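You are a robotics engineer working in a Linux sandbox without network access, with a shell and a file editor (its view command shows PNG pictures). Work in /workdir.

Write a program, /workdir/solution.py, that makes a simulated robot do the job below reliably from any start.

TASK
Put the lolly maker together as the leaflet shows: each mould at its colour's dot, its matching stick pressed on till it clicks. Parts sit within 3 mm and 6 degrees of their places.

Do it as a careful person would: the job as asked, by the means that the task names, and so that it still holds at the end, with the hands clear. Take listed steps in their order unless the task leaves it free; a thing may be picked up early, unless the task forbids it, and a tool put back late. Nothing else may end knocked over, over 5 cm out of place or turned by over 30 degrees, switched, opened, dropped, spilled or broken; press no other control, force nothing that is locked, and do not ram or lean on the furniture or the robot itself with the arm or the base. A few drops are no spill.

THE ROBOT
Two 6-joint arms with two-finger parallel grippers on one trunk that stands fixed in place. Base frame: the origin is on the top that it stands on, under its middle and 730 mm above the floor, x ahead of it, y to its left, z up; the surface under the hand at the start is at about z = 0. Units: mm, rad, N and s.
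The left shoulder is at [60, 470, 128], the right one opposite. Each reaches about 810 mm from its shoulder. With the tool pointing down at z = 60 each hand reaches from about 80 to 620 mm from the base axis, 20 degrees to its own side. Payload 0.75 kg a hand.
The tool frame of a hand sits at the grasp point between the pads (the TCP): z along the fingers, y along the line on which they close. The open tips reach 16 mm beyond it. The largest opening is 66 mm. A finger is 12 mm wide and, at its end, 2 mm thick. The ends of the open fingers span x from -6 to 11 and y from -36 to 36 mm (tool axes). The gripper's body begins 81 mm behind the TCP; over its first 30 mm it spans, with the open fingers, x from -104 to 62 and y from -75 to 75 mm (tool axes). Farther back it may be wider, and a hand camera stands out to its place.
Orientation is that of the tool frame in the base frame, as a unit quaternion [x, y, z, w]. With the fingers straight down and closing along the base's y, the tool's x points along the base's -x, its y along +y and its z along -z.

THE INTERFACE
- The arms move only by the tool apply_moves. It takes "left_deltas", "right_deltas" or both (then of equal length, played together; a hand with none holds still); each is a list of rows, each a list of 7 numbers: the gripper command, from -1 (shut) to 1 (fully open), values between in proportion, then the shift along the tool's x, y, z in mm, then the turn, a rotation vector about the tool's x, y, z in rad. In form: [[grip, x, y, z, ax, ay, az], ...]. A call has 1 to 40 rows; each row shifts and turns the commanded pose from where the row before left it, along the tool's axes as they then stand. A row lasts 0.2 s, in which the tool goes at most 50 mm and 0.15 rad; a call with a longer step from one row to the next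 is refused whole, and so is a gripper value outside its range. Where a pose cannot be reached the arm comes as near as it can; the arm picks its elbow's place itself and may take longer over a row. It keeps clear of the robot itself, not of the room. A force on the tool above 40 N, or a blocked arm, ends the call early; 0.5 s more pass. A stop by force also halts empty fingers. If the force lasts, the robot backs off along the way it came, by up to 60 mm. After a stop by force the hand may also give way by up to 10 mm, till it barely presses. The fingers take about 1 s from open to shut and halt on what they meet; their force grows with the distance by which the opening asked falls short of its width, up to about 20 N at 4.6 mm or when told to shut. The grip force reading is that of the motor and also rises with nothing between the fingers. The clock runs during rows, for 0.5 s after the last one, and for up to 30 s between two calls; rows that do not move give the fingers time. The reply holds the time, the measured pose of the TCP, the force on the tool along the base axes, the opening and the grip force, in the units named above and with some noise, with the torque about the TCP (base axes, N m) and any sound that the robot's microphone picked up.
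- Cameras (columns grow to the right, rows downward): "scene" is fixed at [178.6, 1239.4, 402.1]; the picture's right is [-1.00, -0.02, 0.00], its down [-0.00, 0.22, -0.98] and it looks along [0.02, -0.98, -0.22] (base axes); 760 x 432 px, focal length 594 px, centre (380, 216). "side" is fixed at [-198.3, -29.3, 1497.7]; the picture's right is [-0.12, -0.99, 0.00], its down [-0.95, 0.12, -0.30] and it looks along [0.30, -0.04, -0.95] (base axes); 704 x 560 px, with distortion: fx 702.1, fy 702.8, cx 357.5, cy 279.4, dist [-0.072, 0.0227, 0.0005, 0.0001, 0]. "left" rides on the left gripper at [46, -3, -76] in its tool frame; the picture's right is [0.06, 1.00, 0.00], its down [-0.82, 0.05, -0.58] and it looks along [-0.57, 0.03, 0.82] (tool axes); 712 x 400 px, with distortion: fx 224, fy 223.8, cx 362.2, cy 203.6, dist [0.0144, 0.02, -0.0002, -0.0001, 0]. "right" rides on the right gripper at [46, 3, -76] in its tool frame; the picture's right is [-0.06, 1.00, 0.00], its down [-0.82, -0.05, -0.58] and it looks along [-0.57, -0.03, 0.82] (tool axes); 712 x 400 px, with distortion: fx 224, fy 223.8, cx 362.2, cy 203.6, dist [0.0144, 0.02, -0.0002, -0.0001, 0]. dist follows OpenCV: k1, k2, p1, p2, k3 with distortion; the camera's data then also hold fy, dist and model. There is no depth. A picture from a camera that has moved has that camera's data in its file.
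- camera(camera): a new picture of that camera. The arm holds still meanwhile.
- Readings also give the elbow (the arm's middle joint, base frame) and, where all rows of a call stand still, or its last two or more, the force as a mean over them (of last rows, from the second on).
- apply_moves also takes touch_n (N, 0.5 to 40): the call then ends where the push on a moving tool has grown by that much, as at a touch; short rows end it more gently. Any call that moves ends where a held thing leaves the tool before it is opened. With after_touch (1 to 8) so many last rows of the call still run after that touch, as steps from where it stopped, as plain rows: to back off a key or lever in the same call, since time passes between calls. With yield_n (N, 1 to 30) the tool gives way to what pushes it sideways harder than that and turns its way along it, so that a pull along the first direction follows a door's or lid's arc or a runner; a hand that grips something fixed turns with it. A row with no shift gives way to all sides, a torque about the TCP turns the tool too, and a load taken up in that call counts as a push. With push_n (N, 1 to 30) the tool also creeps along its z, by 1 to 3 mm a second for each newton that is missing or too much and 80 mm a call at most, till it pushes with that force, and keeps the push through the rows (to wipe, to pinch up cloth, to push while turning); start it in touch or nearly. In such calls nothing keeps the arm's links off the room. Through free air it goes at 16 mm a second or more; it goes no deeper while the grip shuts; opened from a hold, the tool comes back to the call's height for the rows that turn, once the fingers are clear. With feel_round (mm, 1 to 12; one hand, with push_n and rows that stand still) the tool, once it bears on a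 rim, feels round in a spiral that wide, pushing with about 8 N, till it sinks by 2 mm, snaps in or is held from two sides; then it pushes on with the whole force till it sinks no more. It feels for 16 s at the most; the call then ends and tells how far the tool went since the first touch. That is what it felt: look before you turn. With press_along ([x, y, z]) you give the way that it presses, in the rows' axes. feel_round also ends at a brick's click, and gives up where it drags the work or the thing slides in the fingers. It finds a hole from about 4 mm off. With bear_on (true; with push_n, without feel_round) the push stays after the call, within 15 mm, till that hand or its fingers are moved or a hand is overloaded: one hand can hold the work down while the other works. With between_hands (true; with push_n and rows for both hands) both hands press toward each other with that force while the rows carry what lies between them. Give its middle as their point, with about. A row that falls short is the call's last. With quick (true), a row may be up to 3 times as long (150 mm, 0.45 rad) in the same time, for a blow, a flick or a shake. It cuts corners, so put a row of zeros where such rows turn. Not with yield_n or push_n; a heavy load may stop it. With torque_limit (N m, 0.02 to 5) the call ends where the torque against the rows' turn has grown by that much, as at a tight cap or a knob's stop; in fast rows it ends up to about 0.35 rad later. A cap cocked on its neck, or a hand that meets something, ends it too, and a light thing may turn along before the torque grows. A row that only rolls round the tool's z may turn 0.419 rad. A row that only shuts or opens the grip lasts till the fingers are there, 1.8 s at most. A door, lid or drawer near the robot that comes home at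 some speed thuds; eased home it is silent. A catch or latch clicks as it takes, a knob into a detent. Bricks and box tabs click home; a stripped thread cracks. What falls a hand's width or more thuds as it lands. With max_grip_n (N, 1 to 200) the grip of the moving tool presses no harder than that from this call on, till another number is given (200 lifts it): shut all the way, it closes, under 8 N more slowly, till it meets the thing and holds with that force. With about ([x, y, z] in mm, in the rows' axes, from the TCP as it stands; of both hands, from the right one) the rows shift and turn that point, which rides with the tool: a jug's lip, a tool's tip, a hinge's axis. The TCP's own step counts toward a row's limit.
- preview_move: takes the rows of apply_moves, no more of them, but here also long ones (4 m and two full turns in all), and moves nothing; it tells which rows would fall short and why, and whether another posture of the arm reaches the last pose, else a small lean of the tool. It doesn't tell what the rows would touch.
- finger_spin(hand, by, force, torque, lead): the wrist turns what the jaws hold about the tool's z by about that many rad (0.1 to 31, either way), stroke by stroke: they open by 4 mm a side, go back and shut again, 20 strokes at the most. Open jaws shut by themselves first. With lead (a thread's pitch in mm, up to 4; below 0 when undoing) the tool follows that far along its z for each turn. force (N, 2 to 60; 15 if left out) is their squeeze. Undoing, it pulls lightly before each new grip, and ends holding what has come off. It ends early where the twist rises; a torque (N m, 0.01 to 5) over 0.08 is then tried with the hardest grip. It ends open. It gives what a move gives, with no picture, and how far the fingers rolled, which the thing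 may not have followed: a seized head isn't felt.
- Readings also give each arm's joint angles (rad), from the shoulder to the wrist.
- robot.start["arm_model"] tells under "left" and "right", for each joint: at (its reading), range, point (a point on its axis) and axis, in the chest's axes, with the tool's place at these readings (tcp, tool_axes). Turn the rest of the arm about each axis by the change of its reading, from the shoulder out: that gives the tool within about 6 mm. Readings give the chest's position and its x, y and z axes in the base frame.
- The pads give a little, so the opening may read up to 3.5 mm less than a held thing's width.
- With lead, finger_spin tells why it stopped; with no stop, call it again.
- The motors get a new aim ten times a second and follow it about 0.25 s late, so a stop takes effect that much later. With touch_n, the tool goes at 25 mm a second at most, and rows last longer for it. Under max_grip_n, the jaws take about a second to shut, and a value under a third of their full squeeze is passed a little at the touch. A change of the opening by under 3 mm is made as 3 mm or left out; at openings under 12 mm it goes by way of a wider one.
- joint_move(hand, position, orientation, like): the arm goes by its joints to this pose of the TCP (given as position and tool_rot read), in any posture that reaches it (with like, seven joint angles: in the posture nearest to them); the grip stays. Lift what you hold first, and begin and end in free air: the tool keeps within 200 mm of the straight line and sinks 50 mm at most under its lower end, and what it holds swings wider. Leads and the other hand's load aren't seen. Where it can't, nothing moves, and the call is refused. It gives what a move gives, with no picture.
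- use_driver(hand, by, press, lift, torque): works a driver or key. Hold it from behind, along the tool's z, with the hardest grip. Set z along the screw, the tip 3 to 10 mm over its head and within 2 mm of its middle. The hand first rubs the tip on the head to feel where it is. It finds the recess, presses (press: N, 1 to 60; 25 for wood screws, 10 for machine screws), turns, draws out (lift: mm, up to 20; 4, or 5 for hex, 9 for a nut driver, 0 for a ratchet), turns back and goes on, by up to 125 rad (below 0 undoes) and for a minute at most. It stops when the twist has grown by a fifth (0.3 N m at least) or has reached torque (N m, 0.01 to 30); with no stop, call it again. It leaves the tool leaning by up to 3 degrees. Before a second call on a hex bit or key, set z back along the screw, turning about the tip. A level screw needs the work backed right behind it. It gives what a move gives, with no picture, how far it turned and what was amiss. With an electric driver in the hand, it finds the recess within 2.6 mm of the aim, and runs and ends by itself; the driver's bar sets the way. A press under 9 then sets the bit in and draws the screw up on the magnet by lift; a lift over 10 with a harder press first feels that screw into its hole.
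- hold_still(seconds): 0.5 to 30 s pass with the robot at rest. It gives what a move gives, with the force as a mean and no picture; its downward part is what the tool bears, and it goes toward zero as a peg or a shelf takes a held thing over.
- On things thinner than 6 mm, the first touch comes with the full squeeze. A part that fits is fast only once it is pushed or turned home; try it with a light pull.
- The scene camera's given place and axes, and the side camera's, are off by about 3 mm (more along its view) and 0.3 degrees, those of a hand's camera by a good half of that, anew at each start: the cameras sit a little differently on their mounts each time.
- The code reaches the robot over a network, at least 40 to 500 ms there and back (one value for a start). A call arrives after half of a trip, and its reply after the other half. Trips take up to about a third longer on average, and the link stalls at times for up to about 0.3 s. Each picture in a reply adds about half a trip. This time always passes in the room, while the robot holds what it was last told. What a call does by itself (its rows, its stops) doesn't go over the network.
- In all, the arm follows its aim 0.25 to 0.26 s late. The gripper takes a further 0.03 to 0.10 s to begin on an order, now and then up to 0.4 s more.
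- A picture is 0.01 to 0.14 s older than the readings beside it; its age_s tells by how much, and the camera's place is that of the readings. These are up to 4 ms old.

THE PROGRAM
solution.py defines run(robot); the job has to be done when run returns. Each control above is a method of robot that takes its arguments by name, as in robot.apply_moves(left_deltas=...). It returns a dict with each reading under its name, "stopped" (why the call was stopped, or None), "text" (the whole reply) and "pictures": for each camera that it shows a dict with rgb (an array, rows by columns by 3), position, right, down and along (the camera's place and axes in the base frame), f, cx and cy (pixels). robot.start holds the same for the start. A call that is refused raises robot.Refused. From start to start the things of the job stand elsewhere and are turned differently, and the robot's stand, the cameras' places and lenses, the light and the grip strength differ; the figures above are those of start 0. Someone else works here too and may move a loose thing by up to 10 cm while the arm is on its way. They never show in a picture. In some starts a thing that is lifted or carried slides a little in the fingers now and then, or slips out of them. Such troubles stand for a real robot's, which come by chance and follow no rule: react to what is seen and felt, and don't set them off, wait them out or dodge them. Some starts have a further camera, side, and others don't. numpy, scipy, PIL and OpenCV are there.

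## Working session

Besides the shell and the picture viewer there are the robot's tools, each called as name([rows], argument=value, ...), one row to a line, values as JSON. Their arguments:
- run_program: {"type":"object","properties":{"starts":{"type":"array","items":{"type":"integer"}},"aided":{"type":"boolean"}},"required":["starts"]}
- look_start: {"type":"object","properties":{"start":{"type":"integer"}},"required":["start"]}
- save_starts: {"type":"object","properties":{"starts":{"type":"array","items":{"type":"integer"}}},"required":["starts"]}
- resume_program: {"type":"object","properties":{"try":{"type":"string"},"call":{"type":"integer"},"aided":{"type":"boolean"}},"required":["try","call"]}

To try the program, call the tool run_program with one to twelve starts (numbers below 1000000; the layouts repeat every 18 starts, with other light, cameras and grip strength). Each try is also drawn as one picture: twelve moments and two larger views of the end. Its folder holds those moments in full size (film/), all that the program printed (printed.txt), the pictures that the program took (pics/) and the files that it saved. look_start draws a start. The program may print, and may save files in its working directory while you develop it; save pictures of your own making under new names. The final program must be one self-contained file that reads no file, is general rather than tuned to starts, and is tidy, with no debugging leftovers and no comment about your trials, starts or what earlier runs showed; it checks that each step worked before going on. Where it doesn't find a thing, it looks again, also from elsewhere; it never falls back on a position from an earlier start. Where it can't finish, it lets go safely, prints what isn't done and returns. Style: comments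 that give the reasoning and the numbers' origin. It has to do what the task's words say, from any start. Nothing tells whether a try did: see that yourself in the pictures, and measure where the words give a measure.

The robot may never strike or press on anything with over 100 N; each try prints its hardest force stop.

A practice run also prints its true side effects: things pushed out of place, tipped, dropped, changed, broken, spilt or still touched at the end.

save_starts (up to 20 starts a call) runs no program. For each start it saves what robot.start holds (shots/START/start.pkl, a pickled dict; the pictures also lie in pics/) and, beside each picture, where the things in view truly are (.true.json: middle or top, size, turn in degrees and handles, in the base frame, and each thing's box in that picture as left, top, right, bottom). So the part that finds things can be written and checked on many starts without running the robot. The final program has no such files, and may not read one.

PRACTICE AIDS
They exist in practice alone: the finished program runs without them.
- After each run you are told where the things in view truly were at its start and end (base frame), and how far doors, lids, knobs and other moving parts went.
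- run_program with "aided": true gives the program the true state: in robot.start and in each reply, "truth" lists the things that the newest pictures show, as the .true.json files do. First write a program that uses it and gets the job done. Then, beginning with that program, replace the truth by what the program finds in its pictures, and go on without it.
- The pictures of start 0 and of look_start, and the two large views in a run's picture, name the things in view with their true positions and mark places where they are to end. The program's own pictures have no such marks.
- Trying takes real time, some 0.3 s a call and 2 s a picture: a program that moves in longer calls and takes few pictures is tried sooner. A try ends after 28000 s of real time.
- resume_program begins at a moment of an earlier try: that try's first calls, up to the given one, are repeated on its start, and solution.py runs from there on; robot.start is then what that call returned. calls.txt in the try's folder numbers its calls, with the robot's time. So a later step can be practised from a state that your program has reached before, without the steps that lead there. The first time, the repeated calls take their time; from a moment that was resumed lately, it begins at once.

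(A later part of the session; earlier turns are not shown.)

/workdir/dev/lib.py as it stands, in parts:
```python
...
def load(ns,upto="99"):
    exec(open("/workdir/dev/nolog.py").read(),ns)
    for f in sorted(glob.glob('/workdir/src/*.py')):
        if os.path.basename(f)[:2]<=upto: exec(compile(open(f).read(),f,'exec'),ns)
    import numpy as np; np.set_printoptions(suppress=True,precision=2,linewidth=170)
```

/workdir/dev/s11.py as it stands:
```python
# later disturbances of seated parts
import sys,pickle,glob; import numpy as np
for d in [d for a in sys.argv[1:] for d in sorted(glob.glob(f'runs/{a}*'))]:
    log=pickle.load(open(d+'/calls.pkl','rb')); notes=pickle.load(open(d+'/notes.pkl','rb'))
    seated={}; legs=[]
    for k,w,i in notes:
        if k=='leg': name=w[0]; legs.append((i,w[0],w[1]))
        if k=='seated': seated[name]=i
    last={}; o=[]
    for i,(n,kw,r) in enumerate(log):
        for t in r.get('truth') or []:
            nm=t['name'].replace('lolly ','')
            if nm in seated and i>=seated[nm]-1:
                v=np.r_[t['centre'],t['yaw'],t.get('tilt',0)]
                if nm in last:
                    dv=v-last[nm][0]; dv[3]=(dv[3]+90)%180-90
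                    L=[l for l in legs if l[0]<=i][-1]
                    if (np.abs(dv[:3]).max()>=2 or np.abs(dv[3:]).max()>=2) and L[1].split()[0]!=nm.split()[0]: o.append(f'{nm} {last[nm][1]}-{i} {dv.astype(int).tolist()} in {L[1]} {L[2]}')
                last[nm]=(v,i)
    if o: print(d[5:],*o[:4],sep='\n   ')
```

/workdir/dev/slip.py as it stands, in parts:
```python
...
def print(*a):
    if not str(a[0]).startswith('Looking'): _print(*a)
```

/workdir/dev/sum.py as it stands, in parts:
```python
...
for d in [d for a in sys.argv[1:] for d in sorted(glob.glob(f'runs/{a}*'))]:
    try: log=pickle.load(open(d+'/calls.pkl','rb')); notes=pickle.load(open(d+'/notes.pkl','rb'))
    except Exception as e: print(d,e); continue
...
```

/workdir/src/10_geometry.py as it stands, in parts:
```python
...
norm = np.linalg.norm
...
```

run_program(starts=[34,39,40,41,42,43,44,45,46,50,51,53], aided=true)

```text
start 34: the program ran to its end; ended at 1170 s after 848 calls; force stops 0; side effects: none; picture: runs/020_start34/film.png
truly, at the start (base frame, mm): lolly maker base middle [285.0, -103.0, 32.0], turned -90.0 degrees; lolly frame middle [475.0, 285.0, 16.0], turned 104.0 degrees; red lolly mould middle [327.0, 148.0, 46.0], turned 135.0 degrees; orange lolly mould middle [220.0, 331.0, 46.0], turned -80.0 degrees; yellow lolly mould middle [242.0, 124.0, 46.0], turned -54.0 degrees; green lolly mould middle [324.0, 304.0, 46.0], turned 174.0 degrees; purple lolly mould middle [146.0, 253.0, 41.0], turned -124.0 degrees; red lolly stick middle [237.0, -428.0, 25.0], turned -71.0 degrees; orange lolly stick middle [273.0, -509.0, 22.0], turned -126.0 degrees; yellow lolly stick middle [396.0, -396.0, 25.0], turned -141.0 degrees; green lolly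 stick middle [217.0, -365.0, 25.0], turned 147.0 degrees; purple lolly stick middle [418.0, -475.0, 25.0], turned -140.0 degrees; lolly maker parts tray middle [330.0, 215.0, 5.0], turned -90.0 degrees; lolly maker leaflet middle [609.0, -109.0, 133.0], turned -91.0 degrees; lolly maker fittings tray middle [316.0, -437.0, 36.0], turned -82.0 degrees
truly, at the end (base frame, mm): lolly maker base middle [285.0, -103.0, 32.0], turned -90.0 degrees; lolly frame middle [286.0, -103.0, 52.0], turned 90.0 degrees; red lolly mould middle [286.0, -15.0, 57.0], turned -91.0 degrees; orange lolly mould middle [285.0, -58.0, 57.0], turned -90.0 degrees; yellow lolly mould middle [286.0, -103.0, 57.0], turned -90.0 degrees; green lolly mould middle [285.0, -146.0, 57.0], turned 91.0 degrees; purple lolly mould middle [286.0, -191.0, 57.0], turned -91.0 degrees; red lolly stick middle [286.0, -15.0, 88.0], turned 90.0 degrees; orange lolly stick middle [284.0, -58.0, 88.0], turned -91.0 degrees; yellow lolly stick middle [286.0, -103.0, 89.0], turned -90.0 degrees; green lolly stick middle [285.0, -146.0, 88.0], turned -91.0 degrees; purple lolly stick middle [285.0, -191.0, 89.0], turned -90.0 degrees; lolly maker fittings tray middle [316.0, -437.0, 36.0], turned -82.0 degrees; lolly maker parts tray middle [330.0, 215.0, 5.0], turned -90.0 degrees
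The lolly maker is put together.
calls 849 cpu 75

start 39: the program ran to its end; ended at 995 s after 740 calls; force stops 0; side effects: none; picture: runs/020_start39/film.png
truly, at the start (base frame, mm): lolly maker base middle [280.0, 0.0, 32.0], turned -90.0 degrees; lolly frame middle [398.0, 407.0, 19.0], turned 89.0 degrees; red lolly mould middle [327.0, 274.0, 46.0], turned -165.0 degrees; orange lolly mould middle [146.0, 305.0, 41.0], turned 18.0 degrees; yellow lolly mould middle [242.0, 232.0, 46.0], turned -136.0 degrees; green lolly mould middle [327.0, 355.0, 46.0], turned 60.0 degrees; purple lolly mould middle [263.0, 328.0, 46.0], turned 100.0 degrees; red lolly stick middle [163.0, -349.0, 20.0], turned -101.0 degrees; orange lolly stick middle [239.0, -482.0, 25.0], turned 116.0 degrees; yellow lolly stick middle [354.0, -280.0, 25.0], turned -128.0 degrees; green lolly stick middle [207.0, -227.0, 26.0], turned 150.0 degrees; purple lolly stick middle [332.0, -461.0, 25.0], turned -62.0 degrees; lolly maker parts tray middle [330.0, 315.0, 5.0], turned -90.0 degrees; lolly maker leaflet middle [598.0, 19.0, 133.0], turned -88.0 degrees; lolly maker fittings tray middle [325.0, -361.0, 36.0], turned -92.0 degrees
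truly, at the end (base frame, mm): lolly maker base middle [280.0, 0.0, 32.0], turned -90.0 degrees; lolly frame middle [281.0, 0.0, 52.0], turned 90.0 degrees; red lolly mould middle [280.0, 88.0, 57.0], turned -90.0 degrees; orange lolly mould middle [280.0, 44.0, 57.0], turned -90.0 degrees; yellow lolly mould middle [281.0, 1.0, 57.0], turned -91.0 degrees; green lolly mould middle [281.0, -44.0, 57.0], turned 89.0 degrees; purple lolly mould middle [280.0, -87.0, 57.0], turned 90.0 degrees; red lolly stick middle [281.0, 88.0, 88.0], turned 90.0 degrees; orange lolly stick middle [281.0, 44.0, 88.0], turned 90.0 degrees; yellow lolly stick middle [281.0, 1.0, 88.0], turned -90.0 degrees; green lolly stick middle [280.0, -44.0, 89.0], turned -90.0 degrees; purple lolly stick middle [280.0, -87.0, 88.0], turned -91.0 degrees; lolly maker fittings tray middle [325.0, -361.0, 36.0], turned -92.0 degrees; lolly maker parts tray middle [330.0, 315.0, 5.0], turned -90.0 degrees
The lolly maker is put together.
calls 741 cpu 58

start 40: the program ran to its end; ended at 1391 s after 929 calls; force stops 0; side effects: none; picture: runs/020_start40/film.png
truly, at the start (base frame, mm): lolly maker base middle [280.0, -100.0, 32.0], turned -90.0 degrees; lolly frame middle [433.0, 353.0, 19.0], turned 69.0 degrees; red lolly mould middle [308.0, 186.0, 46.0], turned -87.0 degrees; orange lolly mould middle [162.0, 238.0, 41.0], turned -178.0 degrees; yellow lolly mould middle [289.0, 125.0, 46.0], turned 132.0 degrees; green lolly mould middle [316.0, 274.0, 46.0], turned 1.0 degrees; purple lolly mould middle [224.0, 244.0, 46.0], turned 172.0 degrees; red lolly stick middle [294.0, -390.0, 25.0], turned -167.0 degrees; orange lolly stick middle [259.0,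 -537.0, 25.0], turned 62.0 degrees; yellow lolly stick middle [409.0, -344.0, 25.0], turned -165.0 degrees; green lolly stick middle [245.0, -316.0, 25.0], turned -155.0 degrees; purple lolly stick middle [394.0, -435.0, 25.0], turned -48.0 degrees; lolly maker parts tray middle [330.0, 242.0, 5.0], turned -87.0 degrees; lolly maker leaflet middle [613.0, -31.0, 133.0], turned -90.0 degrees; lolly maker fittings tray middle [337.0, -426.0, 36.0], turned -89.0 degrees
truly, at the end (base frame, mm): lolly maker base middle [280.0, -100.0, 32.0], turned -90.0 degrees; lolly frame middle [280.0, -100.0, 52.0], turned 90.0 degrees; red lolly mould middle [279.0, -11.0, 57.0], turned 90.0 degrees; orange lolly mould middle [281.0, -55.0, 57.0], turned 90.0 degrees; yellow lolly mould middle [279.0, -100.0, 57.0], turned 91.0 degrees; green lolly mould middle [280.0, -144.0, 57.0], turned -90.0 degrees; purple lolly mould middle [280.0, -188.0, 57.0], turned -90.0 degrees; red lolly stick middle [278.0, -11.0, 88.0], turned 90.0 degrees; orange lolly stick middle [280.0, -55.0, 88.0], turned -90.0 degrees; yellow lolly stick middle [279.0, -100.0, 89.0], turned -90.0 degrees; green lolly stick middle [279.0, -144.0, 89.0], turned -90.0 degrees; purple lolly stick middle [280.0, -188.0, 88.0], turned -90.0 degrees; lolly maker fittings tray middle [337.0, -426.0, 36.0], turned -89.0 degrees; lolly maker parts tray middle [330.0, 242.0, 5.0], turned -87.0 degrees
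Looking again, as the frame isn't where it was expected.
The lolly maker is put together.
calls 930 cpu 87

start 41: the program ran to its end; ended at 2475 s after 1291 calls; force stops 1, the hardest at 40 N; side effects: none; picture: runs/020_start41/film.png
truly, at the start (base frame, mm): lolly maker base middle [280.0, -100.0, 32.0], turned -90.0 degrees; lolly frame middle [441.0, 211.0, 21.0], turned -87.0 degrees; red lolly mould middle [340.0, 183.0, 46.0], turned -74.0 degrees; orange lolly mould middle [290.0, 337.0, 46.0], turned 83.0 degrees; yellow lolly mould middle [231.0, 151.0, 46.0], turned 99.0 degrees; green lolly mould middle [311.0, 289.0, 46.0], turned -94.0 degrees; purple lolly mould middle [217.0, 244.0, 46.0], turned -163.0 degrees; red lolly stick middle [248.0, -463.0, 25.0], turned -70.0 degrees; orange lolly stick middle [223.0, -538.0, 25.0], turned -67.0 degrees; yellow lolly stick middle [418.0, -392.0, 25.0], turned 52.0 degrees; green lolly stick middle [193.0, -365.0, 20.0], turned 165.0 degrees; purple lolly stick middle [378.0, -511.0, 68.0], turned -91.0 degrees; lolly maker parts tray middle [332.0, 232.0, 5.0], turned -94.0 degrees; lolly maker leaflet middle [605.0, -124.0, 133.0], turned -92.0 degrees; lolly maker fittings tray middle [334.0, -460.0, 36.0], turned -91.0 degrees
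truly, at the end (base frame, mm): lolly maker base middle [280.0, -100.0, 32.0], turned -90.0 degrees; lolly frame middle [280.0, -100.0, 52.0], turned -90.0 degrees; red lolly mould middle [281.0, -11.0, 57.0], turned -90.0 degrees; orange lolly mould middle [280.0, -57.0, 57.0], turned 89.0 degrees; yellow lolly mould middle [281.0, -100.0, 57.0], turned 90.0 degrees; green lolly mould middle [280.0, -144.0, 57.0], turned -91.0 degrees; purple lolly mould middle [281.0, -187.0, 57.0], turned -90.0 degrees; red lolly stick middle [280.0, -11.0, 88.0], turned 90.0 degrees; orange lolly stick middle [212.0, 133.0, 25.0], turned 47.0 degrees; yellow lolly stick middle [419.0, -390.0, 25.0], turned 52.0 degrees; green lolly stick middle [193.0, -365.0, 20.0], turned 165.0 degrees; purple lolly stick middle [378.0, -509.0, 68.0], turned -91.0 degrees; lolly maker parts tray middle [332.0, 232.0, 5.0], turned -94.0 degrees; lolly maker fittings tray middle [334.0, -458.0, 36.0], turned -91.0 degrees
Looking again, as the orange stick isn't where it was expected.
Looking again, as the orange stick isn't where it was expected.
Looking again, as stopped in row 3 (right hand): the held thing left the tool; the commanded pose is now the measured one.
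Looking again, as the orange mould isn't in sight.
Looking again, as the orange mould isn't in sight.
Looking again, as the orange mould doesn't sit in the fingers as it did.
Looking again, as the orange mould isn't where it was expected.
ntimeError: too many setbacks

calls 1292 cpu 143

start 42: the program ran to its end; ended at 1311 s after 877 calls; force stops 0; side effects: none; picture: runs/020_start42/film.png
truly, at the start (base frame, mm): lolly maker base middle [280.0, -100.0, 32.0], turned -90.0 degrees; lolly frame middle [399.0, 122.0, 19.0], turned 80.0 degrees; red lolly mould middle [309.0, 170.0, 46.0], turned -90.0 degrees; orange lolly mould middle [226.0, 303.0, 46.0], turned -67.0 degrees; yellow lolly mould middle [283.0, 99.0, 46.0], turned -172.0 degrees; green lolly mould middle [308.0, 280.0, 46.0], turned -90.0 degrees; purple lolly mould middle [158.0, 226.0, 41.0], turned 75.0 degrees; red lolly stick middle [260.0, -442.0, 68.0], turned -86.0 degrees; orange lolly stick middle [204.0, -525.0, 25.0], turned 117.0 degrees; yellow lolly stick middle [371.0, -417.0, 25.0], turned -106.0 degrees; green lolly stick middle [199.0, -350.0, 25.0], turned -114.0 degrees; purple lolly stick middle [406.0, -487.0, 24.0], turned 38.0 degrees; lolly maker parts tray middle [334.0, 225.0, 5.0], turned -90.0 degrees; lolly maker leaflet middle [614.0, -75.0, 133.0], turned -89.0 degrees; lolly maker fittings tray middle [304.0, -439.0, 36.0], turned -86.0 degrees
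truly, at the end (base frame, mm): lolly maker base middle [280.0, -100.0, 32.0], turned -90.0 degrees; lolly frame middle [280.0, -100.0, 52.0], turned 90.0 degrees; red lolly mould middle [281.0, -12.0, 57.0], turned 90.0 degrees; orange lolly mould middle [280.0, -56.0, 57.0], turned -91.0 degrees; yellow lolly mould middle [281.0, -100.0, 57.0], turned -90.0 degrees; green lolly mould middle [280.0, -143.0, 57.0], turned -90.0 degrees; purple lolly mould middle [281.0, -188.0, 57.0], turned 90.0 degrees; red lolly stick middle [281.0, -12.0, 88.0], turned -90.0 degrees; orange lolly stick middle [280.0, -56.0, 88.0], turned 90.0 degrees; yellow lolly stick middle [281.0, -100.0, 89.0], turned -90.0 degrees; green lolly stick middle [280.0, -143.0, 89.0], turned -89.0 degrees; purple lolly stick middle [281.0, -188.0, 88.0], turned -90.0 degrees; lolly maker fittings tray middle [304.0, -439.0, 36.0], turned -86.0 degrees; lolly maker parts tray middle [334.0, 225.0, 5.0], turned -90.0 degrees
Looking again, as the pose is out of reach.
The lolly maker is put together.
calls 878 cpu 73

start 43: the program ran to its end; ended at 1133 s after 834 calls; force stops 0; side effects: none; picture: runs/020_start43/film.png
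truly, at the start (base frame, mm): lolly maker base middle [294.0, -102.0, 32.0], turned -91.0 degrees; lolly frame middle [397.0, 261.0, 21.0], turned -83.0 degrees; red lolly mould middle [313.0, 194.0, 46.0], turned -149.0 degrees; orange lolly mould middle [192.0, 305.0, 46.0], turned -48.0 degrees; yellow lolly mould middle [262.0, 103.0, 46.0], turned -25.0 degrees; green lolly mould middle [326.0, 268.0, 46.0], turned -67.0 degrees; purple lolly mould middle [227.0, 223.0, 46.0], turned -47.0 degrees; red lolly stick middle [252.0, -373.0, 25.0], turned 79.0 degrees; orange lolly stick middle [260.0, -541.0, 25.0], turned 101.0 degrees; yellow lolly stick middle [429.0, -341.0, 25.0], turned 63.0 degrees; green lolly stick middle [244.0, -286.0, 25.0], turned -131.0 degrees; purple lolly stick middle [426.0, -465.0, 25.0], turned 34.0 degrees; lolly maker parts tray middle [318.0, 251.0, 5.0], turned -83.0 degrees; lolly maker leaflet middle [607.0, -65.0, 133.0], turned -93.0 degrees; lolly maker fittings tray middle [337.0, -418.0, 36.0], turned -91.0 degrees
truly, at the end (base frame, mm): lolly maker base middle [294.0, -102.0, 32.0], turned -91.0 degrees; lolly frame middle [293.0, -102.0, 52.0], turned 89.0 degrees; red lolly mould middle [296.0, -14.0, 57.0], turned -91.0 degrees; orange lolly mould middle [293.0, -58.0, 57.0], turned -91.0 degrees; yellow lolly mould middle [293.0, -101.0, 57.0], turned -92.0 degrees; green lolly mould middle [291.0, -146.0, 57.0], turned 88.0 degrees; purple lolly mould middle [291.0, -190.0, 57.0], turned -91.0 degrees; red lolly stick middle [296.0, -14.0, 89.0], turned 88.0 degrees; orange lolly stick middle [293.0, -58.0, 89.0], turned 89.0 degrees; yellow lolly stick middle [294.0, -101.0, 88.0], turned -91.0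 degrees; green lolly stick middle [292.0, -145.0, 89.0], turned -90.0 degrees; purple lolly stick middle [292.0, -190.0, 89.0], turned -90.0 degrees; lolly maker fittings tray middle [337.0, -418.0, 36.0], turned -91.0 degrees; lolly maker parts tray middle [318.0, 251.0, 5.0], turned -83.0 degrees
The lolly maker is put together.
calls 835 cpu 72

start 44: the program ran to its end; ended at 1233 s after 829 calls; force stops 0; side effects: none; picture: runs/020_start44/film.png
truly, at the start (base frame, mm): lolly maker base middle [342.0, -173.0, 32.0], turned -92.0 degrees; lolly frame middle [430.0, 204.0, 21.0], turned 98.0 degrees; red lolly mould middle [353.0, 132.0, 46.0], turned 0.0 degrees; orange lolly mould middle [218.0, 332.0, 46.0], turned 121.0 degrees; yellow lolly mould middle [260.0, 83.0, 46.0], turned -86.0 degrees; green lolly mould middle [299.0, 251.0, 46.0], turned -86.0 degrees; purple lolly mould middle [218.0, 229.0, 46.0], turned 128.0 degrees; red lolly stick middle [255.0, -510.0, 26.0], turned -49.0 degrees; orange lolly stick middle [338.0, -557.0, 25.0], turned 21.0 degrees; yellow lolly stick middle [429.0, -440.0, 68.0], turned -92.0 degrees; green lolly stick middle [310.0, -356.0, 22.0], turned 66.0 degrees; purple lolly stick middle [465.0, -534.0, 25.0], turned 46.0 degrees; lolly maker parts tray middle [327.0, 198.0, 5.0], turned -86.0 degrees; lolly maker leaflet middle [615.0, -74.0, 133.0], turned -89.0 degrees; lolly maker fittings tray middle [383.0, -489.0, 36.0], turned -92.0 degrees
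truly, at the end (base frame, mm): lolly maker base middle [342.0, -173.0, 32.0], turned -92.0 degrees; lolly frame middle [342.0, -173.0, 52.0], turned -92.0 degrees; red lolly mould middle [344.0, -84.0, 57.0], turned 89.0 degrees; orange lolly mould middle [342.0, -129.0, 57.0], turned 88.0 degrees; yellow lolly mould middle [342.0, -173.0, 57.0], turned -92.0 degrees; green lolly mould middle [341.0, -217.0, 57.0], turned 88.0 degrees; purple lolly mould middle [338.0, -261.0, 57.0], turned 88.0 degrees; red lolly stick middle [344.0, -84.0, 88.0], turned 88.0 degrees; orange lolly stick middle [342.0, -129.0, 88.0], turned -91.0 degrees; yellow lolly stick middle [342.0, -173.0, 88.0], turned -90.0 degrees; green lolly stick middle [340.0, -217.0, 88.0], turned -91.0 degrees; purple lolly stick middle [338.0, -261.0, 88.0], turned -91.0 degrees; lolly maker fittings tray middle [383.0, -489.0, 36.0], turned -92.0 degrees; lolly maker parts tray middle [327.0, 198.0, 5.0], turned -86.0 degrees
The lolly maker is put together.
calls 830 cpu 72

start 45: the program ran to its end; ended at 1379 s after 889 calls; force stops 0; side effects: none; picture: runs/020_start45/film.png
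truly, at the start (base frame, mm): lolly maker base middle [265.0, -240.0, 32.0], turned -87.0 degrees; lolly frame middle [430.0, 212.0, 19.0], turned -53.0 degrees; red lolly mould middle [283.0, 91.0, 46.0], turned 70.0 degrees; orange lolly mould middle [195.0, 315.0, 46.0], turned 31.0 degrees; yellow lolly mould middle [193.0, 74.0, 46.0], turned -91.0 degrees; green lolly mould middle [271.0, 241.0, 46.0], turned 169.0 degrees; purple lolly mould middle [167.0, 192.0, 46.0], turned -21.0 degrees; red lolly stick middle [206.0, -559.0, 26.0], turned 159.0 degrees; orange lolly stick middle [217.0, -666.0, 25.0], turned 19.0 degrees; yellow lolly stick middle [383.0, -454.0, 25.0], turned -40.0 degrees; green lolly stick middle [225.0, -432.0, 25.0], turned -63.0 degrees; purple lolly stick middle [398.0, -577.0, 25.0], turned -22.0 degrees; lolly maker parts tray middle [269.0, 183.0, 5.0], turned -91.0 degrees; lolly maker leaflet middle [537.0, -151.0, 133.0], turned -93.0 degrees; lolly maker fittings tray middle [329.0, -553.0, 36.0], turned -87.0 degrees
truly, at the end (base frame, mm): lolly maker base middle [265.0, -240.0, 32.0], turned -87.0 degrees; lolly frame middle [265.0, -240.0, 52.0], turned -87.0 degrees; red lolly mould middle [260.0, -152.0, 57.0], turned 93.0 degrees; orange lolly mould middle [263.0, -197.0, 57.0], turned -87.0 degrees; yellow lolly mould middle [264.0, -240.0, 57.0], turned -88.0 degrees; green lolly mould middle [267.0, -284.0, 57.0], turned -88.0 degrees; purple lolly mould middle [269.0, -328.0, 57.0], turned -86.0 degrees; red lolly stick middle [260.0, -152.0, 88.0], turned -87.0 degrees; orange lolly stick middle [263.0, -196.0, 89.0], turned -86.0 degrees; yellow lolly stick middle [264.0, -240.0, 88.0], turned -86.0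 degrees; green lolly stick middle [267.0, -284.0, 89.0], turned -87.0 degrees; purple lolly stick middle [270.0, -328.0, 88.0], turned -87.0 degrees; lolly maker fittings tray middle [329.0, -553.0, 36.0], turned -87.0 degrees; lolly maker parts tray middle [269.0, 183.0, 5.0], turned -91.0 degrees; lolly maker leaflet middle [537.0, -151.0, 133.0], turned -93.0 degrees
Looking again, as stopped in row 12 (right hand): the held thing left the tool; the commanded pose is now the measured one.
The lolly maker is put together.
calls 890 cpu 82

start 46: the program ran to its end; ended at 1143 s after 790 calls; force stops 0; side effects: none; picture: runs/020_start46/film.png
truly, at the start (base frame, mm): lolly maker base middle [280.0, -50.0, 32.0], turned -90.0 degrees; lolly frame middle [410.0, 265.0, 21.0], turned -90.0 degrees; red lolly mould middle [326.0, 193.0, 46.0], turned -81.0 degrees; orange lolly mould middle [149.0, 341.0, 41.0], turned 19.0 degrees; yellow lolly mould middle [158.0, 161.0, 41.0], turned -98.0 degrees; green lolly mould middle [330.0, 309.0, 46.0], turned 118.0 degrees; purple lolly mould middle [248.0, 287.0, 46.0], turned -2.0 degrees; red lolly stick middle [276.0, -338.0, 25.0], turned -175.0 degrees; orange lolly stick middle [301.0, -561.0, 20.0], turned -128.0 degrees; yellow lolly stick middle [430.0, -292.0, 24.0], turned 46.0 degrees; green lolly stick middle [229.0, -287.0, 25.0], turned -105.0 degrees; purple lolly stick middle [421.0, -426.0, 25.0], turned -151.0 degrees; lolly maker parts tray middle [330.0, 265.0, 5.0], turned -90.0 degrees; lolly maker leaflet middle [594.0, 33.0, 133.0], turned -87.0 degrees; lolly maker fittings tray middle [331.0, -369.0, 36.0], turned -89.0 degrees
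truly, at the end (base frame, mm): lolly maker base middle [280.0, -50.0, 32.0], turned -90.0 degrees; lolly frame middle [280.0, -49.0, 52.0], turned 90.0 degrees; red lolly mould middle [279.0, 39.0, 57.0], turned -89.0 degrees; orange lolly mould middle [279.0, -6.0, 57.0], turned -91.0 degrees; yellow lolly mould middle [279.0, -49.0, 57.0], turned -90.0 degrees; green lolly mould middle [280.0, -94.0, 57.0], turned 90.0 degrees; purple lolly mould middle [280.0, -137.0, 57.0], turned -90.0 degrees; red lolly stick middle [280.0, 39.0, 88.0], turned 90.0 degrees; orange lolly stick middle [279.0, -6.0, 88.0], turned -90.0 degrees; yellow lolly stick middle [280.0, -49.0, 88.0], turned -90.0 degrees; green lolly stick middle [280.0, -94.0, 88.0], turned -89.0 degrees; purple lolly stick middle [280.0, -137.0, 88.0], turned -89.0 degrees; lolly maker fittings tray middle [331.0, -369.0, 36.0], turned -89.0 degrees; lolly maker parts tray middle [330.0, 265.0, 5.0], turned -90.0 degrees
The lolly maker is put together.
calls 791 cpu 65

start 50: the program ran to its end; ended at 1220 s after 878 calls; force stops 0; side effects: none; picture: runs/020_start50/film.png
truly, at the start (base frame, mm): lolly maker base middle [280.0, -100.0, 32.0], turned -90.0 degrees; lolly frame middle [469.0, 243.0, 19.0], turned -48.0 degrees; red lolly mould middle [305.0, 160.0, 46.0], turned -90.0 degrees; orange lolly mould middle [213.0, 325.0, 46.0], turned 4.0 degrees; yellow lolly mould middle [288.0, 84.0, 46.0], turned 144.0 degrees; green lolly mould middle [305.0, 270.0, 46.0], turned -90.0 degrees; purple lolly mould middle [157.0, 187.0, 41.0], turned 78.0 degrees; red lolly stick middle [209.0, -437.0, 24.0], turned -137.0 degrees; orange lolly stick middle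 [214.0, -610.0, 20.0], turned -25.0 degrees; yellow lolly stick middle [327.0, -402.0, 25.0], turned 159.0 degrees; green lolly stick middle [142.0, -314.0, 20.0], turned 120.0 degrees; purple lolly stick middle [300.0, -507.0, 25.0], turned 82.0 degrees; lolly maker parts tray middle [330.0, 215.0, 5.0], turned -90.0 degrees; lolly maker leaflet middle [595.0, -100.0, 133.0], turned -90.0 degrees; lolly maker fittings tray middle [309.0, -431.0, 36.0], turned -89.0 degrees
truly, at the end (base frame, mm): lolly maker base middle [280.0, -100.0, 32.0], turned -90.0 degrees; lolly frame middle [281.0, -100.0, 52.0], turned 90.0 degrees; red lolly mould middle [280.0, -11.0, 57.0], turned 90.0 degrees; orange lolly mould middle [281.0, -56.0, 57.0], turned 90.0 degrees; yellow lolly mould middle [281.0, -100.0, 57.0], turned 90.0 degrees; green lolly mould middle [280.0, -144.0, 57.0], turned 93.0 degrees; purple lolly mould middle [282.0, -188.0, 57.0], turned 90.0 degrees; red lolly stick middle [280.0, -11.0, 88.0], turned 91.0 degrees; orange lolly stick middle [280.0, -56.0, 89.0], turned -90.0 degrees; yellow lolly stick middle [280.0, -100.0, 88.0], turned -90.0 degrees; green lolly stick middle [279.0, -144.0, 89.0], turned -90.0 degrees; purple lolly stick middle [281.0, -188.0, 89.0], turned -89.0 degrees; lolly maker fittings tray middle [308.0, -427.0, 36.0], turned -89.0 degrees; lolly maker parts tray middle [330.0, 215.0, 5.0], turned -90.0 degrees
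Looking again, as stopped in row 9 (right hand): the held thing left the tool; the commanded pose is now the measured one.
The lolly maker is put together.
calls 879 cpu 78

start 51: the program ran to its end; ended at 1125 s after 799 calls; force stops 0; side effects: none; picture: runs/020_start51/film.png
truly, at the start (base frame, mm): lolly maker base middle [280.0, -100.0, 32.0], turned -90.0 degrees; lolly frame middle [440.0, 163.0, 19.0], turned -97.0 degrees; red lolly mould middle [340.0, 157.0, 46.0], turned -152.0 degrees; orange lolly mould middle [267.0, 315.0, 46.0], turned -105.0 degrees; yellow lolly mould middle [150.0, 125.0, 41.0], turned -63.0 degrees; green lolly mould middle [333.0, 276.0, 46.0], turned -63.0 degrees; purple lolly mould middle [206.0, 232.0, 46.0], turned 21.0 degrees; red lolly stick middle [226.0, -448.0, 25.0], turned -29.0 degrees; orange lolly stick middle [213.0, -534.0, 25.0], turned -73.0 degrees; yellow lolly stick middle [379.0, -304.0, 26.0], turned 75.0 degrees; green lolly stick middle [162.0, -272.0, 20.0], turned -86.0 degrees; purple lolly stick middle [316.0, -468.0, 25.0], turned -145.0 degrees; lolly maker parts tray middle [330.0, 215.0, 5.0], turned -90.0 degrees; lolly maker leaflet middle [604.0, -96.0, 133.0], turned -89.0 degrees; lolly maker fittings tray middle [308.0, -443.0, 36.0], turned -95.0 degrees
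truly, at the end (base frame, mm): lolly maker base middle [280.0, -100.0, 32.0], turned -90.0 degrees; lolly frame middle [280.0, -100.0, 52.0], turned 90.0 degrees; red lolly mould middle [281.0, -12.0, 57.0], turned -90.0 degrees; orange lolly mould middle [280.0, -56.0, 57.0], turned -89.0 degrees; yellow lolly mould middle [281.0, -100.0, 57.0], turned -90.0 degrees; green lolly mould middle [281.0, -144.0, 57.0], turned -90.0 degrees; purple lolly mould middle [280.0, -188.0, 57.0], turned 87.0 degrees; red lolly stick middle [281.0, -12.0, 88.0], turned 90.0 degrees; orange lolly stick middle [280.0, -56.0, 89.0], turned -89.0 degrees; yellow lolly stick middle [280.0, -100.0, 89.0], turned -90.0 degrees; green lolly stick middle [281.0, -144.0, 89.0], turned -92.0 degrees; purple lolly stick middle [281.0, -188.0, 88.0], turned -90.0 degrees; lolly maker fittings tray middle [307.0, -447.0, 36.0], turned -94.0 degrees; lolly maker parts tray middle [330.0, 215.0, 5.0], turned -90.0 degrees
The lolly maker is put together.
calls 800 cpu 68

start 53: the program ran to its end; ended at 1123 s after 842 calls; force stops 0; side effects: none; picture: runs/020_start53/film.png
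truly, at the start (base frame, mm): lolly maker base middle [280.0, -100.0, 32.0], turned -90.0 degrees; lolly frame middle [409.0, 281.0, 19.0], turned -99.0 degrees; red lolly mould middle [314.0, 164.0, 46.0], turned -89.0 degrees; orange lolly mould middle [260.0, 328.0, 46.0], turned -89.0 degrees; yellow lolly mould middle [245.0, 112.0, 46.0], turned 87.0 degrees; green lolly mould middle [312.0, 274.0, 46.0], turned -89.0 degrees; purple lolly mould middle [238.0, 180.0, 46.0], turned -163.0 degrees; red lolly stick middle [212.0, -405.0, 25.0], turned -56.0 degrees; orange lolly stick middle [246.0, -574.0, 27.0], turned 99.0 degrees; yellow lolly stick middle [354.0, -379.0, 25.0], turned 151.0 degrees; green lolly stick middle [243.0, -335.0, 25.0], turned -52.0 degrees; purple lolly stick middle [391.0, -501.0, 25.0], turned 2.0 degrees; lolly maker parts tray middle [338.0, 219.0, 5.0], turned -89.0 degrees; lolly maker leaflet middle [596.0, -101.0, 133.0], turned -89.0 degrees; lolly maker fittings tray middle [331.0, -419.0, 36.0], turned -90.0 degrees
truly, at the end (base frame, mm): lolly maker base middle [280.0, -100.0, 32.0], turned -90.0 degrees; lolly frame middle [280.0, -99.0, 52.0], turned -90.0 degrees; red lolly mould middle [280.0, -11.0, 57.0], turned -90.0 degrees; orange lolly mould middle [279.0, -55.0, 57.0], turned -89.0 degrees; yellow lolly mould middle [280.0, -99.0, 57.0], turned 90.0 degrees; green lolly mould middle [280.0, -143.0, 57.0], turned -91.0 degrees; purple lolly mould middle [280.0, -187.0, 57.0], turned -91.0 degrees; red lolly stick middle [281.0, -11.0, 88.0], turned 90.0 degrees; orange lolly stick middle [280.0, -55.0, 88.0], turned -89.0 degrees; yellow lolly stick middle [281.0, -99.0, 88.0], turned -90.0 degrees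; green lolly stick middle [281.0, -143.0, 89.0], turned -89.0 degrees; purple lolly stick middle [280.0, -187.0, 88.0], turned -91.0 degrees; lolly maker fittings tray middle [331.0, -419.0, 36.0], turned -90.0 degrees; lolly maker parts tray middle [338.0, 219.0, 5.0], turned -89.0 degrees
The lolly maker is put together.
calls 843 cpu 71
```

```bash
cd /workdir; python3 dev/sum.py 020_start41 020_start40 020_start42 020_start50 | cut -c1-1100; python3 dev/s11.py 020; python3 - <<'E'
import pickle,glob
for d in sorted(glob.glob('runs/020*')):
    notes=pickle.load(open(d+'/notes.pkl','rb')); o=[]; ins=False
    for k,w,i in notes:
        if k=='inspect': ins=True
        if k=='seated' and ins: o.append(f'{w[0]}/{w[1]}'); ins=False
    print(d[9:],*o)
E
```

```text
020_start41 1292  f:Lx0@>Rx0 rm:Lx0 om:Ly15 ym:Ry30 gm:Ly30 pm:Lx0@>Ry0 rs:Ry90@>Ly70>Rx0 os:Ry57>Rx0 !!524 the orange stick isn't where it was expected!! os:Rx0 !!576 the orange stick isn't where it was expected!! os:Ry0 !!642 stopped in row 3 (right hand): the held thing left the tool; the commanded !! missing['orange mould', 'orange stick'] missing['orange mould', 'orange stick'] !!827 the orange mould isn't in sight!! missing['orange mould'] !!1010 the orange mould isn't in sight!! om:Ry30@ !!1075 the orange mould doesn't sit in the fingers as it did!! om:Ly30@ !!1166 the orange mould isn't where it was expected!! om:Ly45@>Ry0 os:Ly45 !!1292 stopped in row 3 (left hand): the force on the tool passed its limit at 40 !! 
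   => snaps 1 worst 336.2/124 ['orange stick 210.5/114', 'yellow stick 327.7/112', 'green stick 247.1/124']  
020_start40 930  f:Lx0@>Rx0 !!134 the frame isn't where it was expected!! f:Lx0@>Rx0 rm:Lx0 om:Ly15 ym:Ly30 gm:Ly30 pm:Lx0@>Ry0 rs:Rby120@>Ly63>Rx0 os:Rby120@>Ry63>Rx0 ys:Rby105@>Ry63>Rx0 gs:Rby90@>Ry70>Rx0 ps:Rby105@>Ry77>Rx0 i i i i i 
   => snaps 5 worst 2.2/1   The lolly maker is put together.
020_start42 878  f:Lx0@>Rx0 rm:Lx0 om:Ly15 ym:Ly30 gm:Ly30 !!275 the pose is out of reach!! gm:Ly30 pm:Lx0@>Ry0 rs:Rx0 os:Rby135@>Ly70>Rx0 ys:Rby90@>Ry63>Rx0 gs:Rby105@>Ry70>Rx0 ps:Ry77>Rx0[30N,2] i i i i i 
   => snaps 5 worst 1.4/2   The lolly maker is put together.
020_start50 879  f:Lx0@>Rx0 rm:Lx0 om:Ly15 ym:Ly30 gm:Lx0@>Ry0 pm:Ry30 rs:Rby105@>Ly70>Rx0 os:Ry63>Rx0 ys:Rby135@>Ry63>Rx0 gs:Ry70>Rx0 ps:Rby90@ !!653 stopped in row 9 (right hand): the held thing left the tool; the commanded !! ps:Rby135@>Rby105@>Ry77>Rx0 i i i i i 
   => snaps 5 worst 2.0/3   The lolly maker is put together.
020_start34
   purple mould 501-502 [0, 1, 0, 0, 2] in orange stick Ry63
020_start40
   frame 344-345 [0, 1, 1, 0, 3] in yellow mould Ly30
   frame 345-346 [0, 0, -1, 0, -3] in yellow mould Ly30
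020_start41
   red mould 519-520 [0, 0, 0, 0, 2] in orange stick Rx0
   green mould 640-641 [0, 1, 0, -2, 0] in orange stick Ry0
   purple mould 640-641 [1, 2, 0, 0, 0] in orange stick Ry0
   red stick 640-641 [-1, 1, 0, 1, 2] in orange stick Ry0
020_start42
   frame 434-435 [0, -2, 0, 0, 0] in purple mould Ry0
   purple mould 715-716 [0, -1, -1, 0, -2] in green stick Ry70
020_start43
   frame 189-190 [0, 2, 0, 0, 0] in red mould Lx0
   purple mould 534-535 [0, -1, 0, 0, -2] in orange stick Ly70
020_start45
   frame 210-211 [0, 0, 0, 0, 2] in orange mould Ly45
   frame 211-212 [-1, 0, 0, 0, -2] in orange mould Ly45
020_start46
   frame 160-161 [0, 2, 0, 0, 0] in red mould Lx0
020_start50
   frame 231-232 [-1, 0, 0, 0, 3] in orange mould Ly15
   frame 232-233 [1, 0, 0, 0, -3] in orange mould Ly15
   frame 270-271 [0, 0, 0, 0, 2] in yellow mould Ly30
   frame 271-272 [1, 0, 0, 0, -2] in yellow mould Ly30
020_start53
   frame 299-300 [0, -2, 0, 0, 0] in green mould Ly30
   frame 442-443 [0, 2, 0, 0, 0] in red stick Rx0
start34 2.2/1.3 1.0/1.8 1.8/1.7 1.3/1.3 1.3/0.9
start39 0.8/1.7 0.7/1.4 1.5/1.9 1.8/2.1 1.1/0.8
start40 1.7/1.0 0.6/0.9 1.9/1.5 0.3/1.3 0.2/0.8
start41
start42 1.2/2.6 0.8/1.1 0.8/0.6 1.8/1.9 0.4/1.7
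start43 0.5/3.0 1.4/1.1 0.8/1.2 1.6/1.9 1.5/1.5
start44 0.6/1.7 1.8/2.4 1.3/2.3 0.6/1.3 1.6/1.9
start45 1.2/1.7 2.0/0.9 1.2/1.3 1.0/0.7 1.5/1.8
start46 0.8/1.3 0.7/1.0 0.6/1.4 0.7/1.9 1.1/1.4
start50 1.3/1.6 1.1/0.5 1.0/1.1 1.5/0.9 1.8/1.1
start51 1.7/1.4 1.1/0.8 0.2/0.7 1.0/1.2 0.3/1.5
start53 1.4/2.4 2.4/3.1 2.3/1.8 1.8/1.8 2.0/2.8
```

```bash
cd /workdir && cat > dev/tr.py <<'E'
# tr.py run first last words...: true poses of a thing as they change
import sys,pickle
log=pickle.load(open(sys.argv[1]+'/calls.pkl','rb')); last={}
for i in range(int(sys.argv[2]),min(int(sys.argv[3]),len(log))):
    for t in log[i][2].get('truth') or []:
        if all(w in t['name'] for w in sys.argv[4:]):
            v=([int(x) for x in t['centre']],int(t['yaw']),t.get('tilt',0))
            if last.get(t['name'])!=v: print(i,t['name'].replace('lolly ',''),*v,end=' | ')
            last[t['name']]=v
print()
E
python3 dev/tr.py runs/020_start41 505 650 orange; python3 dev/ins.py runs/020_start41 508 524 md | cut -c1-150
```

```text
505 orange mould [280, -56, 57] 90 0 | 505 orange stick [283, -57, 154] -90 0 | 507 orange stick [282, -52, 155] -90 10 | 508 orange stick [282, -52, 155] -91 11 | 509 orange stick [282, -51, 151] -90 11 | 510 orange mould [280, -57, 57] 90 1 | 510 orange stick [281, -50, 145] -90 11 | 511 orange mould [280, -57, 57] 89 2 | 511 orange stick [282, -50, 139] -90 11 | 512 orange mould [280, -57, 58] 89 5 | 512 orange stick [281, -51, 133] -90 11 | 513 orange mould [280, -56, 57] 90 3 | 513 orange stick [281, -50, 135] -90 12 | 514 orange mould [280, -57, 58] 90 4 | 514 orange stick [281, -50, 134] -90 11 | 515 orange mould [280, -57, 58] 89 6 | 515 orange stick [281, -51, 112] -91 29 | 519 orange mould [280, -56, 58] 90 11 | 519 orange stick [281, -54, 111] -90 33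 | 520 orange mould [280, -56, 58] 90 13 | 520 orange stick [281, -55, 110] -90 35 | 523 orange stick [281, -54, 110] -90 34 | 635 orange stick [281, -55, 110] -90 34 | 636 orange mould [281, -55, 58] 90 13 | 636 orange stick [281, -54, 110] -90 34 | 638 orange stick [282, -48, 113] -90 26 | 639 orange stick [282, -49, 112] -90 28 | 641 orange mould [280, -55, 58] 90 13 | 641 orange stick [282, -54, 109] -90 35 | 642 orange stick [279, -54, 110] -90 34 | 
508   r rows1 [278.8 -70.2 180.5] F[-0.  0.  3.] o22.7 g32.8  
509 settle 1 [[-0.3, -0.9, -0.7]]
509   r rows2 [279.2 -70.  176.7] F[ 3. -0.  5.] o22.7 g32.9  
510   r rows2 [278.5 -68.7 170.6] F[2. 2. 7.] o22.7 g32.7  
511   r rows1 [279.2 -68.9 165.2] F[2. 2. 6.] o22.7 g32.4  
512   r rows1 [278.1 -69.8 158.7] F[1. 1. 5.] o22.7 g33.0  
513   r rows1 [278.8 -68.8 160.1] F[-4. -3. 14.] o22.7 g32.7  
514   r rows1 [278.2 -69.3 158.8] F[ 2. -1.  6.] o22.7 g33.0  
515   r rows3 [278.1 -69.4 158.6] F[0. 0. 2.] o35.6 g0.0  
516   r rows10 [ 275.7 -138.2  187.3] F[ 9. 10. -3.] o35.6 g0.1  
517 LEG orange stick Rx0 3.1 True
517   r rows20 [282.9 -56.4 204.4] F[-10. -18.  -8.] o23.8 g0.1  
518 fit orange stick n47 sh0.68 moved 3.7/3.2 z108.8 4.7,-1.9,-12.1 ax30.2 ro3.5
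519   r rows9 [285.5 -56.3 163.9] F[ 8. 16.  4.] o23.8 g0.1  
520   r rows2 [283.9 -56.2 159.4] F[2. 4. 8.] o23.4 g0.1  
521 settle 1 [[-0.3, 0.5, 0.5]]
521 fit orange stick n62 sh0.42 moved 6.5/2.0 z109.8 -1.5,1.3,-8.6 ax37.7 ro3.6
522   r rows3 [283.7 -56.6 158.8] F[1. 3. 7.] o23.4 g0.0  
523   r rows7 [282.6 -58.  204.8] F[ -9. -16.  -9.] o23.8 g0.0  
524 setback the orange stick isn't where it was expected
524   r rows5 [196.3 -89.4 225.5] F[ 9. 17.  4.] o65.9 g0.1  
```

View /workdir/v/t.png

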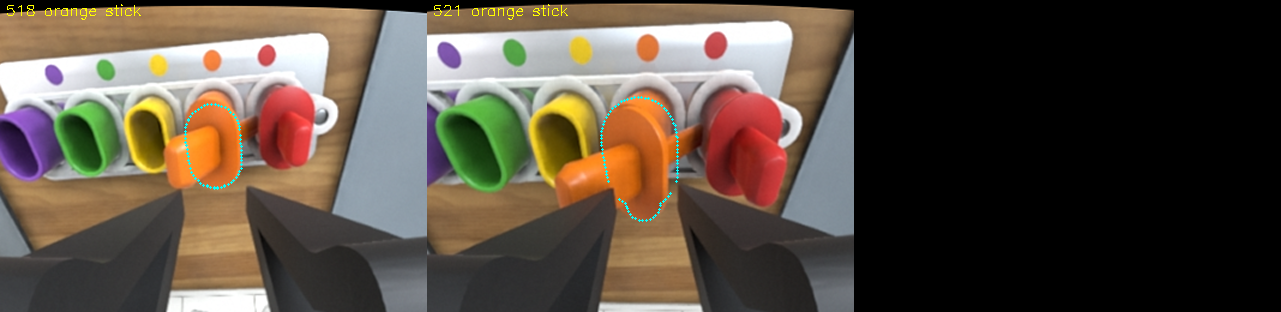

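```bash
cd /workdir && python3 dev/tr.py runs/020_start41 492 509 orange stick; python3 dev/ins.py runs/020_start41 496 508 md | cut -c1-150; python3 - <<'E'
import pickle,glob,numpy as np
# all in-hand slides: jumps of true tilt between consecutive short moves are hard to see; list from in-hand fits instead
n=0
for d in sorted(glob.glob('runs/018*')+glob.glob('runs/020*')):
    notes=pickle.load(open(d+'/notes.pkl','rb')); o=[]
    from scipy.spatial.transform import Rotation as R
    for k,w,i in notes:
        if k=='leg': leg=w
        if k=='fit' and w[3]>0:
            a=np.degrees(R.from_matrix(w[1][:3,:3].T@w[2][:3,:3]).magnitude()); t=np.linalg.norm(w[1][:3,3]-w[2][:3,3])
            if (a>7 or t>7) and w[1][2,3]>60 and 'leg' in dir() and w[0]==leg[0]: o.append(f'{i}{leg[1]}:{t:.0f}/{a:.0f}')
    print(d[5:],*o); 
    del leg
E
```

```text
492 orange stick [223, -538, 25] -67 108 | 497 orange stick [223, -537, 25] -67 108 | 498 orange stick [224, -537, 25] -68 108 | 499 orange stick [225, -536, 105] -69 108 | 501 orange stick [277, -57, 197] -89 1 | 502 orange stick [277, -56, 197] -89 1 | 503 orange stick [280, -57, 153] -90 1 | 504 orange stick [281, -57, 153] -91 1 | 505 orange stick [283, -57, 154] -90 0 | 507 orange stick [282, -52, 155] -90 10 | 508 orange stick [282, -52, 155] -91 11 | 
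496   r rows1 [ 231.2 -567.9   23.8] F[-1. -4.  6.] o36.0 g0.1  
497   r rows1 [ 232.  -566.8   26. ] F[  6. -12.  -8.] o36.0 g0.0  
498 settle 2 [[-0.5, 0.3, 0.7]]
498   r rows3 [ 233.3 -566.    27.1] F[  8. -10.  -2.] o22.7 g33.1  
499   r rows11 [ 234.2 -566.1  107.1] F[ -1.  -1. -10.] o22.7 g33.4  
500 fit orange stick n62 sh0.71 moved 1.6/1.8 z100.1 -1.1,0.9,-1.9 ax0.9 ro0.8
501   r rows39 [274.4 -69.3 226.5] F[ 0. -2. -6.] o22.7 g32.6  
502 fit orange stick n52 sh0.69 moved 0.7/1.1 z206.0 0.6,0.6,-1.0 ax2.7 ro0.6
502 fit base n29 sh1.00 moved 1.2/0.3 z-0.0 1.8,-0.6,-0.0 ax0.1 ro0.4
503   r rows8 [277.8 -70.1 182.1] F[1. 1. 6.] o22.7 g32.8  
504   r rows3 [278.  -70.2 181.6] F[ 7.  8. -4.] o22.7 g32.8  
505   r rows1 [279.7 -70.6 182.2] F[-0.  3. -8.] o22.7 g33.3  
506 settle 2 [[0.6, -0.0, -2.8]]
506 fit orange stick n37 sh0.78 moved 5.3/10.4 z161.2 0.3,-4.9,-2.8 ax10.6 ro0.5
506 fit base n16 sh1.00 moved 0.3/0.3 z-0.0 2.0,-0.9,-0.0 ax0.1 ro0.6
506 fit orange mould n12 sh0.92 moved 0.8/0.5 z16.1 0.2,-1.3,0.1 ax1.4 ro1.9
506 fit yellow mould n57 sh1.00 moved 0.9/0.7 z14.9 1.2,0.1,-1.1 ax1.1 ro0.5
506 fit green mould n56 sh0.95 moved 1.3/1.6 z15.3 -0.2,-1.0,-0.8 ax2.4 ro2.4
507   r rows4 [279.7 -70.3 181.8] F[0. 3. 5.] o22.7 g32.9  
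508   r rows1 [278.8 -70.2 180.5] F[-0.  0.  3.] o22.7 g32.8  
509 settle 1 [[-0.3, -0.9, -0.7]]
018_start29 537Rx0:12/3 661Rx0:8/7 717Rx0:11/7 775Rx0:11/4 856Rx0:10/1
018_start30 411Rx0:10/2 496Rx0:10/2 558Rx0:11/2 702Rx0:10/3
018_start31 365Ry0:9/8 444Rx0:14/1 501Rx0:11/4 564Rx0:10/2 649Rx0:9/8 770Rx0:9/6
018_start32 420Rx0:9/2 477Rx0:13/2 558Rx0:13/1 612Rx0:10/2 691Rx0:12/2
018_start33 520Rx0:11/1 588Rx0:13/2 645Rx0:13/1
018_start34 433Rx0:9/3 523Rx0:7/4 611Rx0:8/4
018_start35 442Rx0:11/1 534Rx0:11/4 618Rx0:11/1 773Rx0:9/1 831Rx0:11/1
018_start36 416Rx0:12/3 474Rx0:11/1 613Rx0:16/2 624Rx0:1/15
018_start37 445Rx15:14/2 591Rx0:11/2 644Rx0:10/4 680Rby105:7/7
018_start38 360Ry0:14/14 593Rx0:13/2 646Rx0:10/2 703Rx0:10/1
020_start34 429Rx0:9/2 499Ry63:2/13
020_start39 375Lx0:10/3 459Lx0:13/1
020_start40 508Rx0:10/2 755Rx0:10/0 841Rx0:12/2
020_start41 458Rx0:11/1 507Ry57:5/10 628Ry0:7/4 638Ry0:4/13 641Ry0:3/8 1230Ly45:2/9
020_start42 555Rx0:15/5 725Rx0:8/2
020_start43 377Ry0:17/3 455Rx0:13/2 497Rby135:7/26 544Rx0:14/1 600Rx0:16/1 687Rx0:12/2 745Rx0:14/2
020_start44 505Rx0:15/2 597Rx0:9/2 742Rx0:9/2
020_start45 309Ry0:7/2 311Ry0:4/8 520Rx0:10/1 606Rx0:10/0 661Rx0:10/1 749Rx0:9/11 804Rx0:16/4
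020_start46 399Lx0:10/0 458Rx0:12/1 623Rx0:10/2 704Rx0:11/1
020_start50 214Ly15:1/7 320Ry0:4/8 437Rx0:7/3
020_start51 430Rx0:10/1 485Rx0:11/1 625Rx0:11/2 712Rx0:7/3
020_start53 428Rx0:11/3 512Rx0:16/1 521Rx0:0/9 524Rx0:3/27 619Rx0:14/2 699Rx0:12/2 753Rx0:15/2 764Rx0:1/9
```

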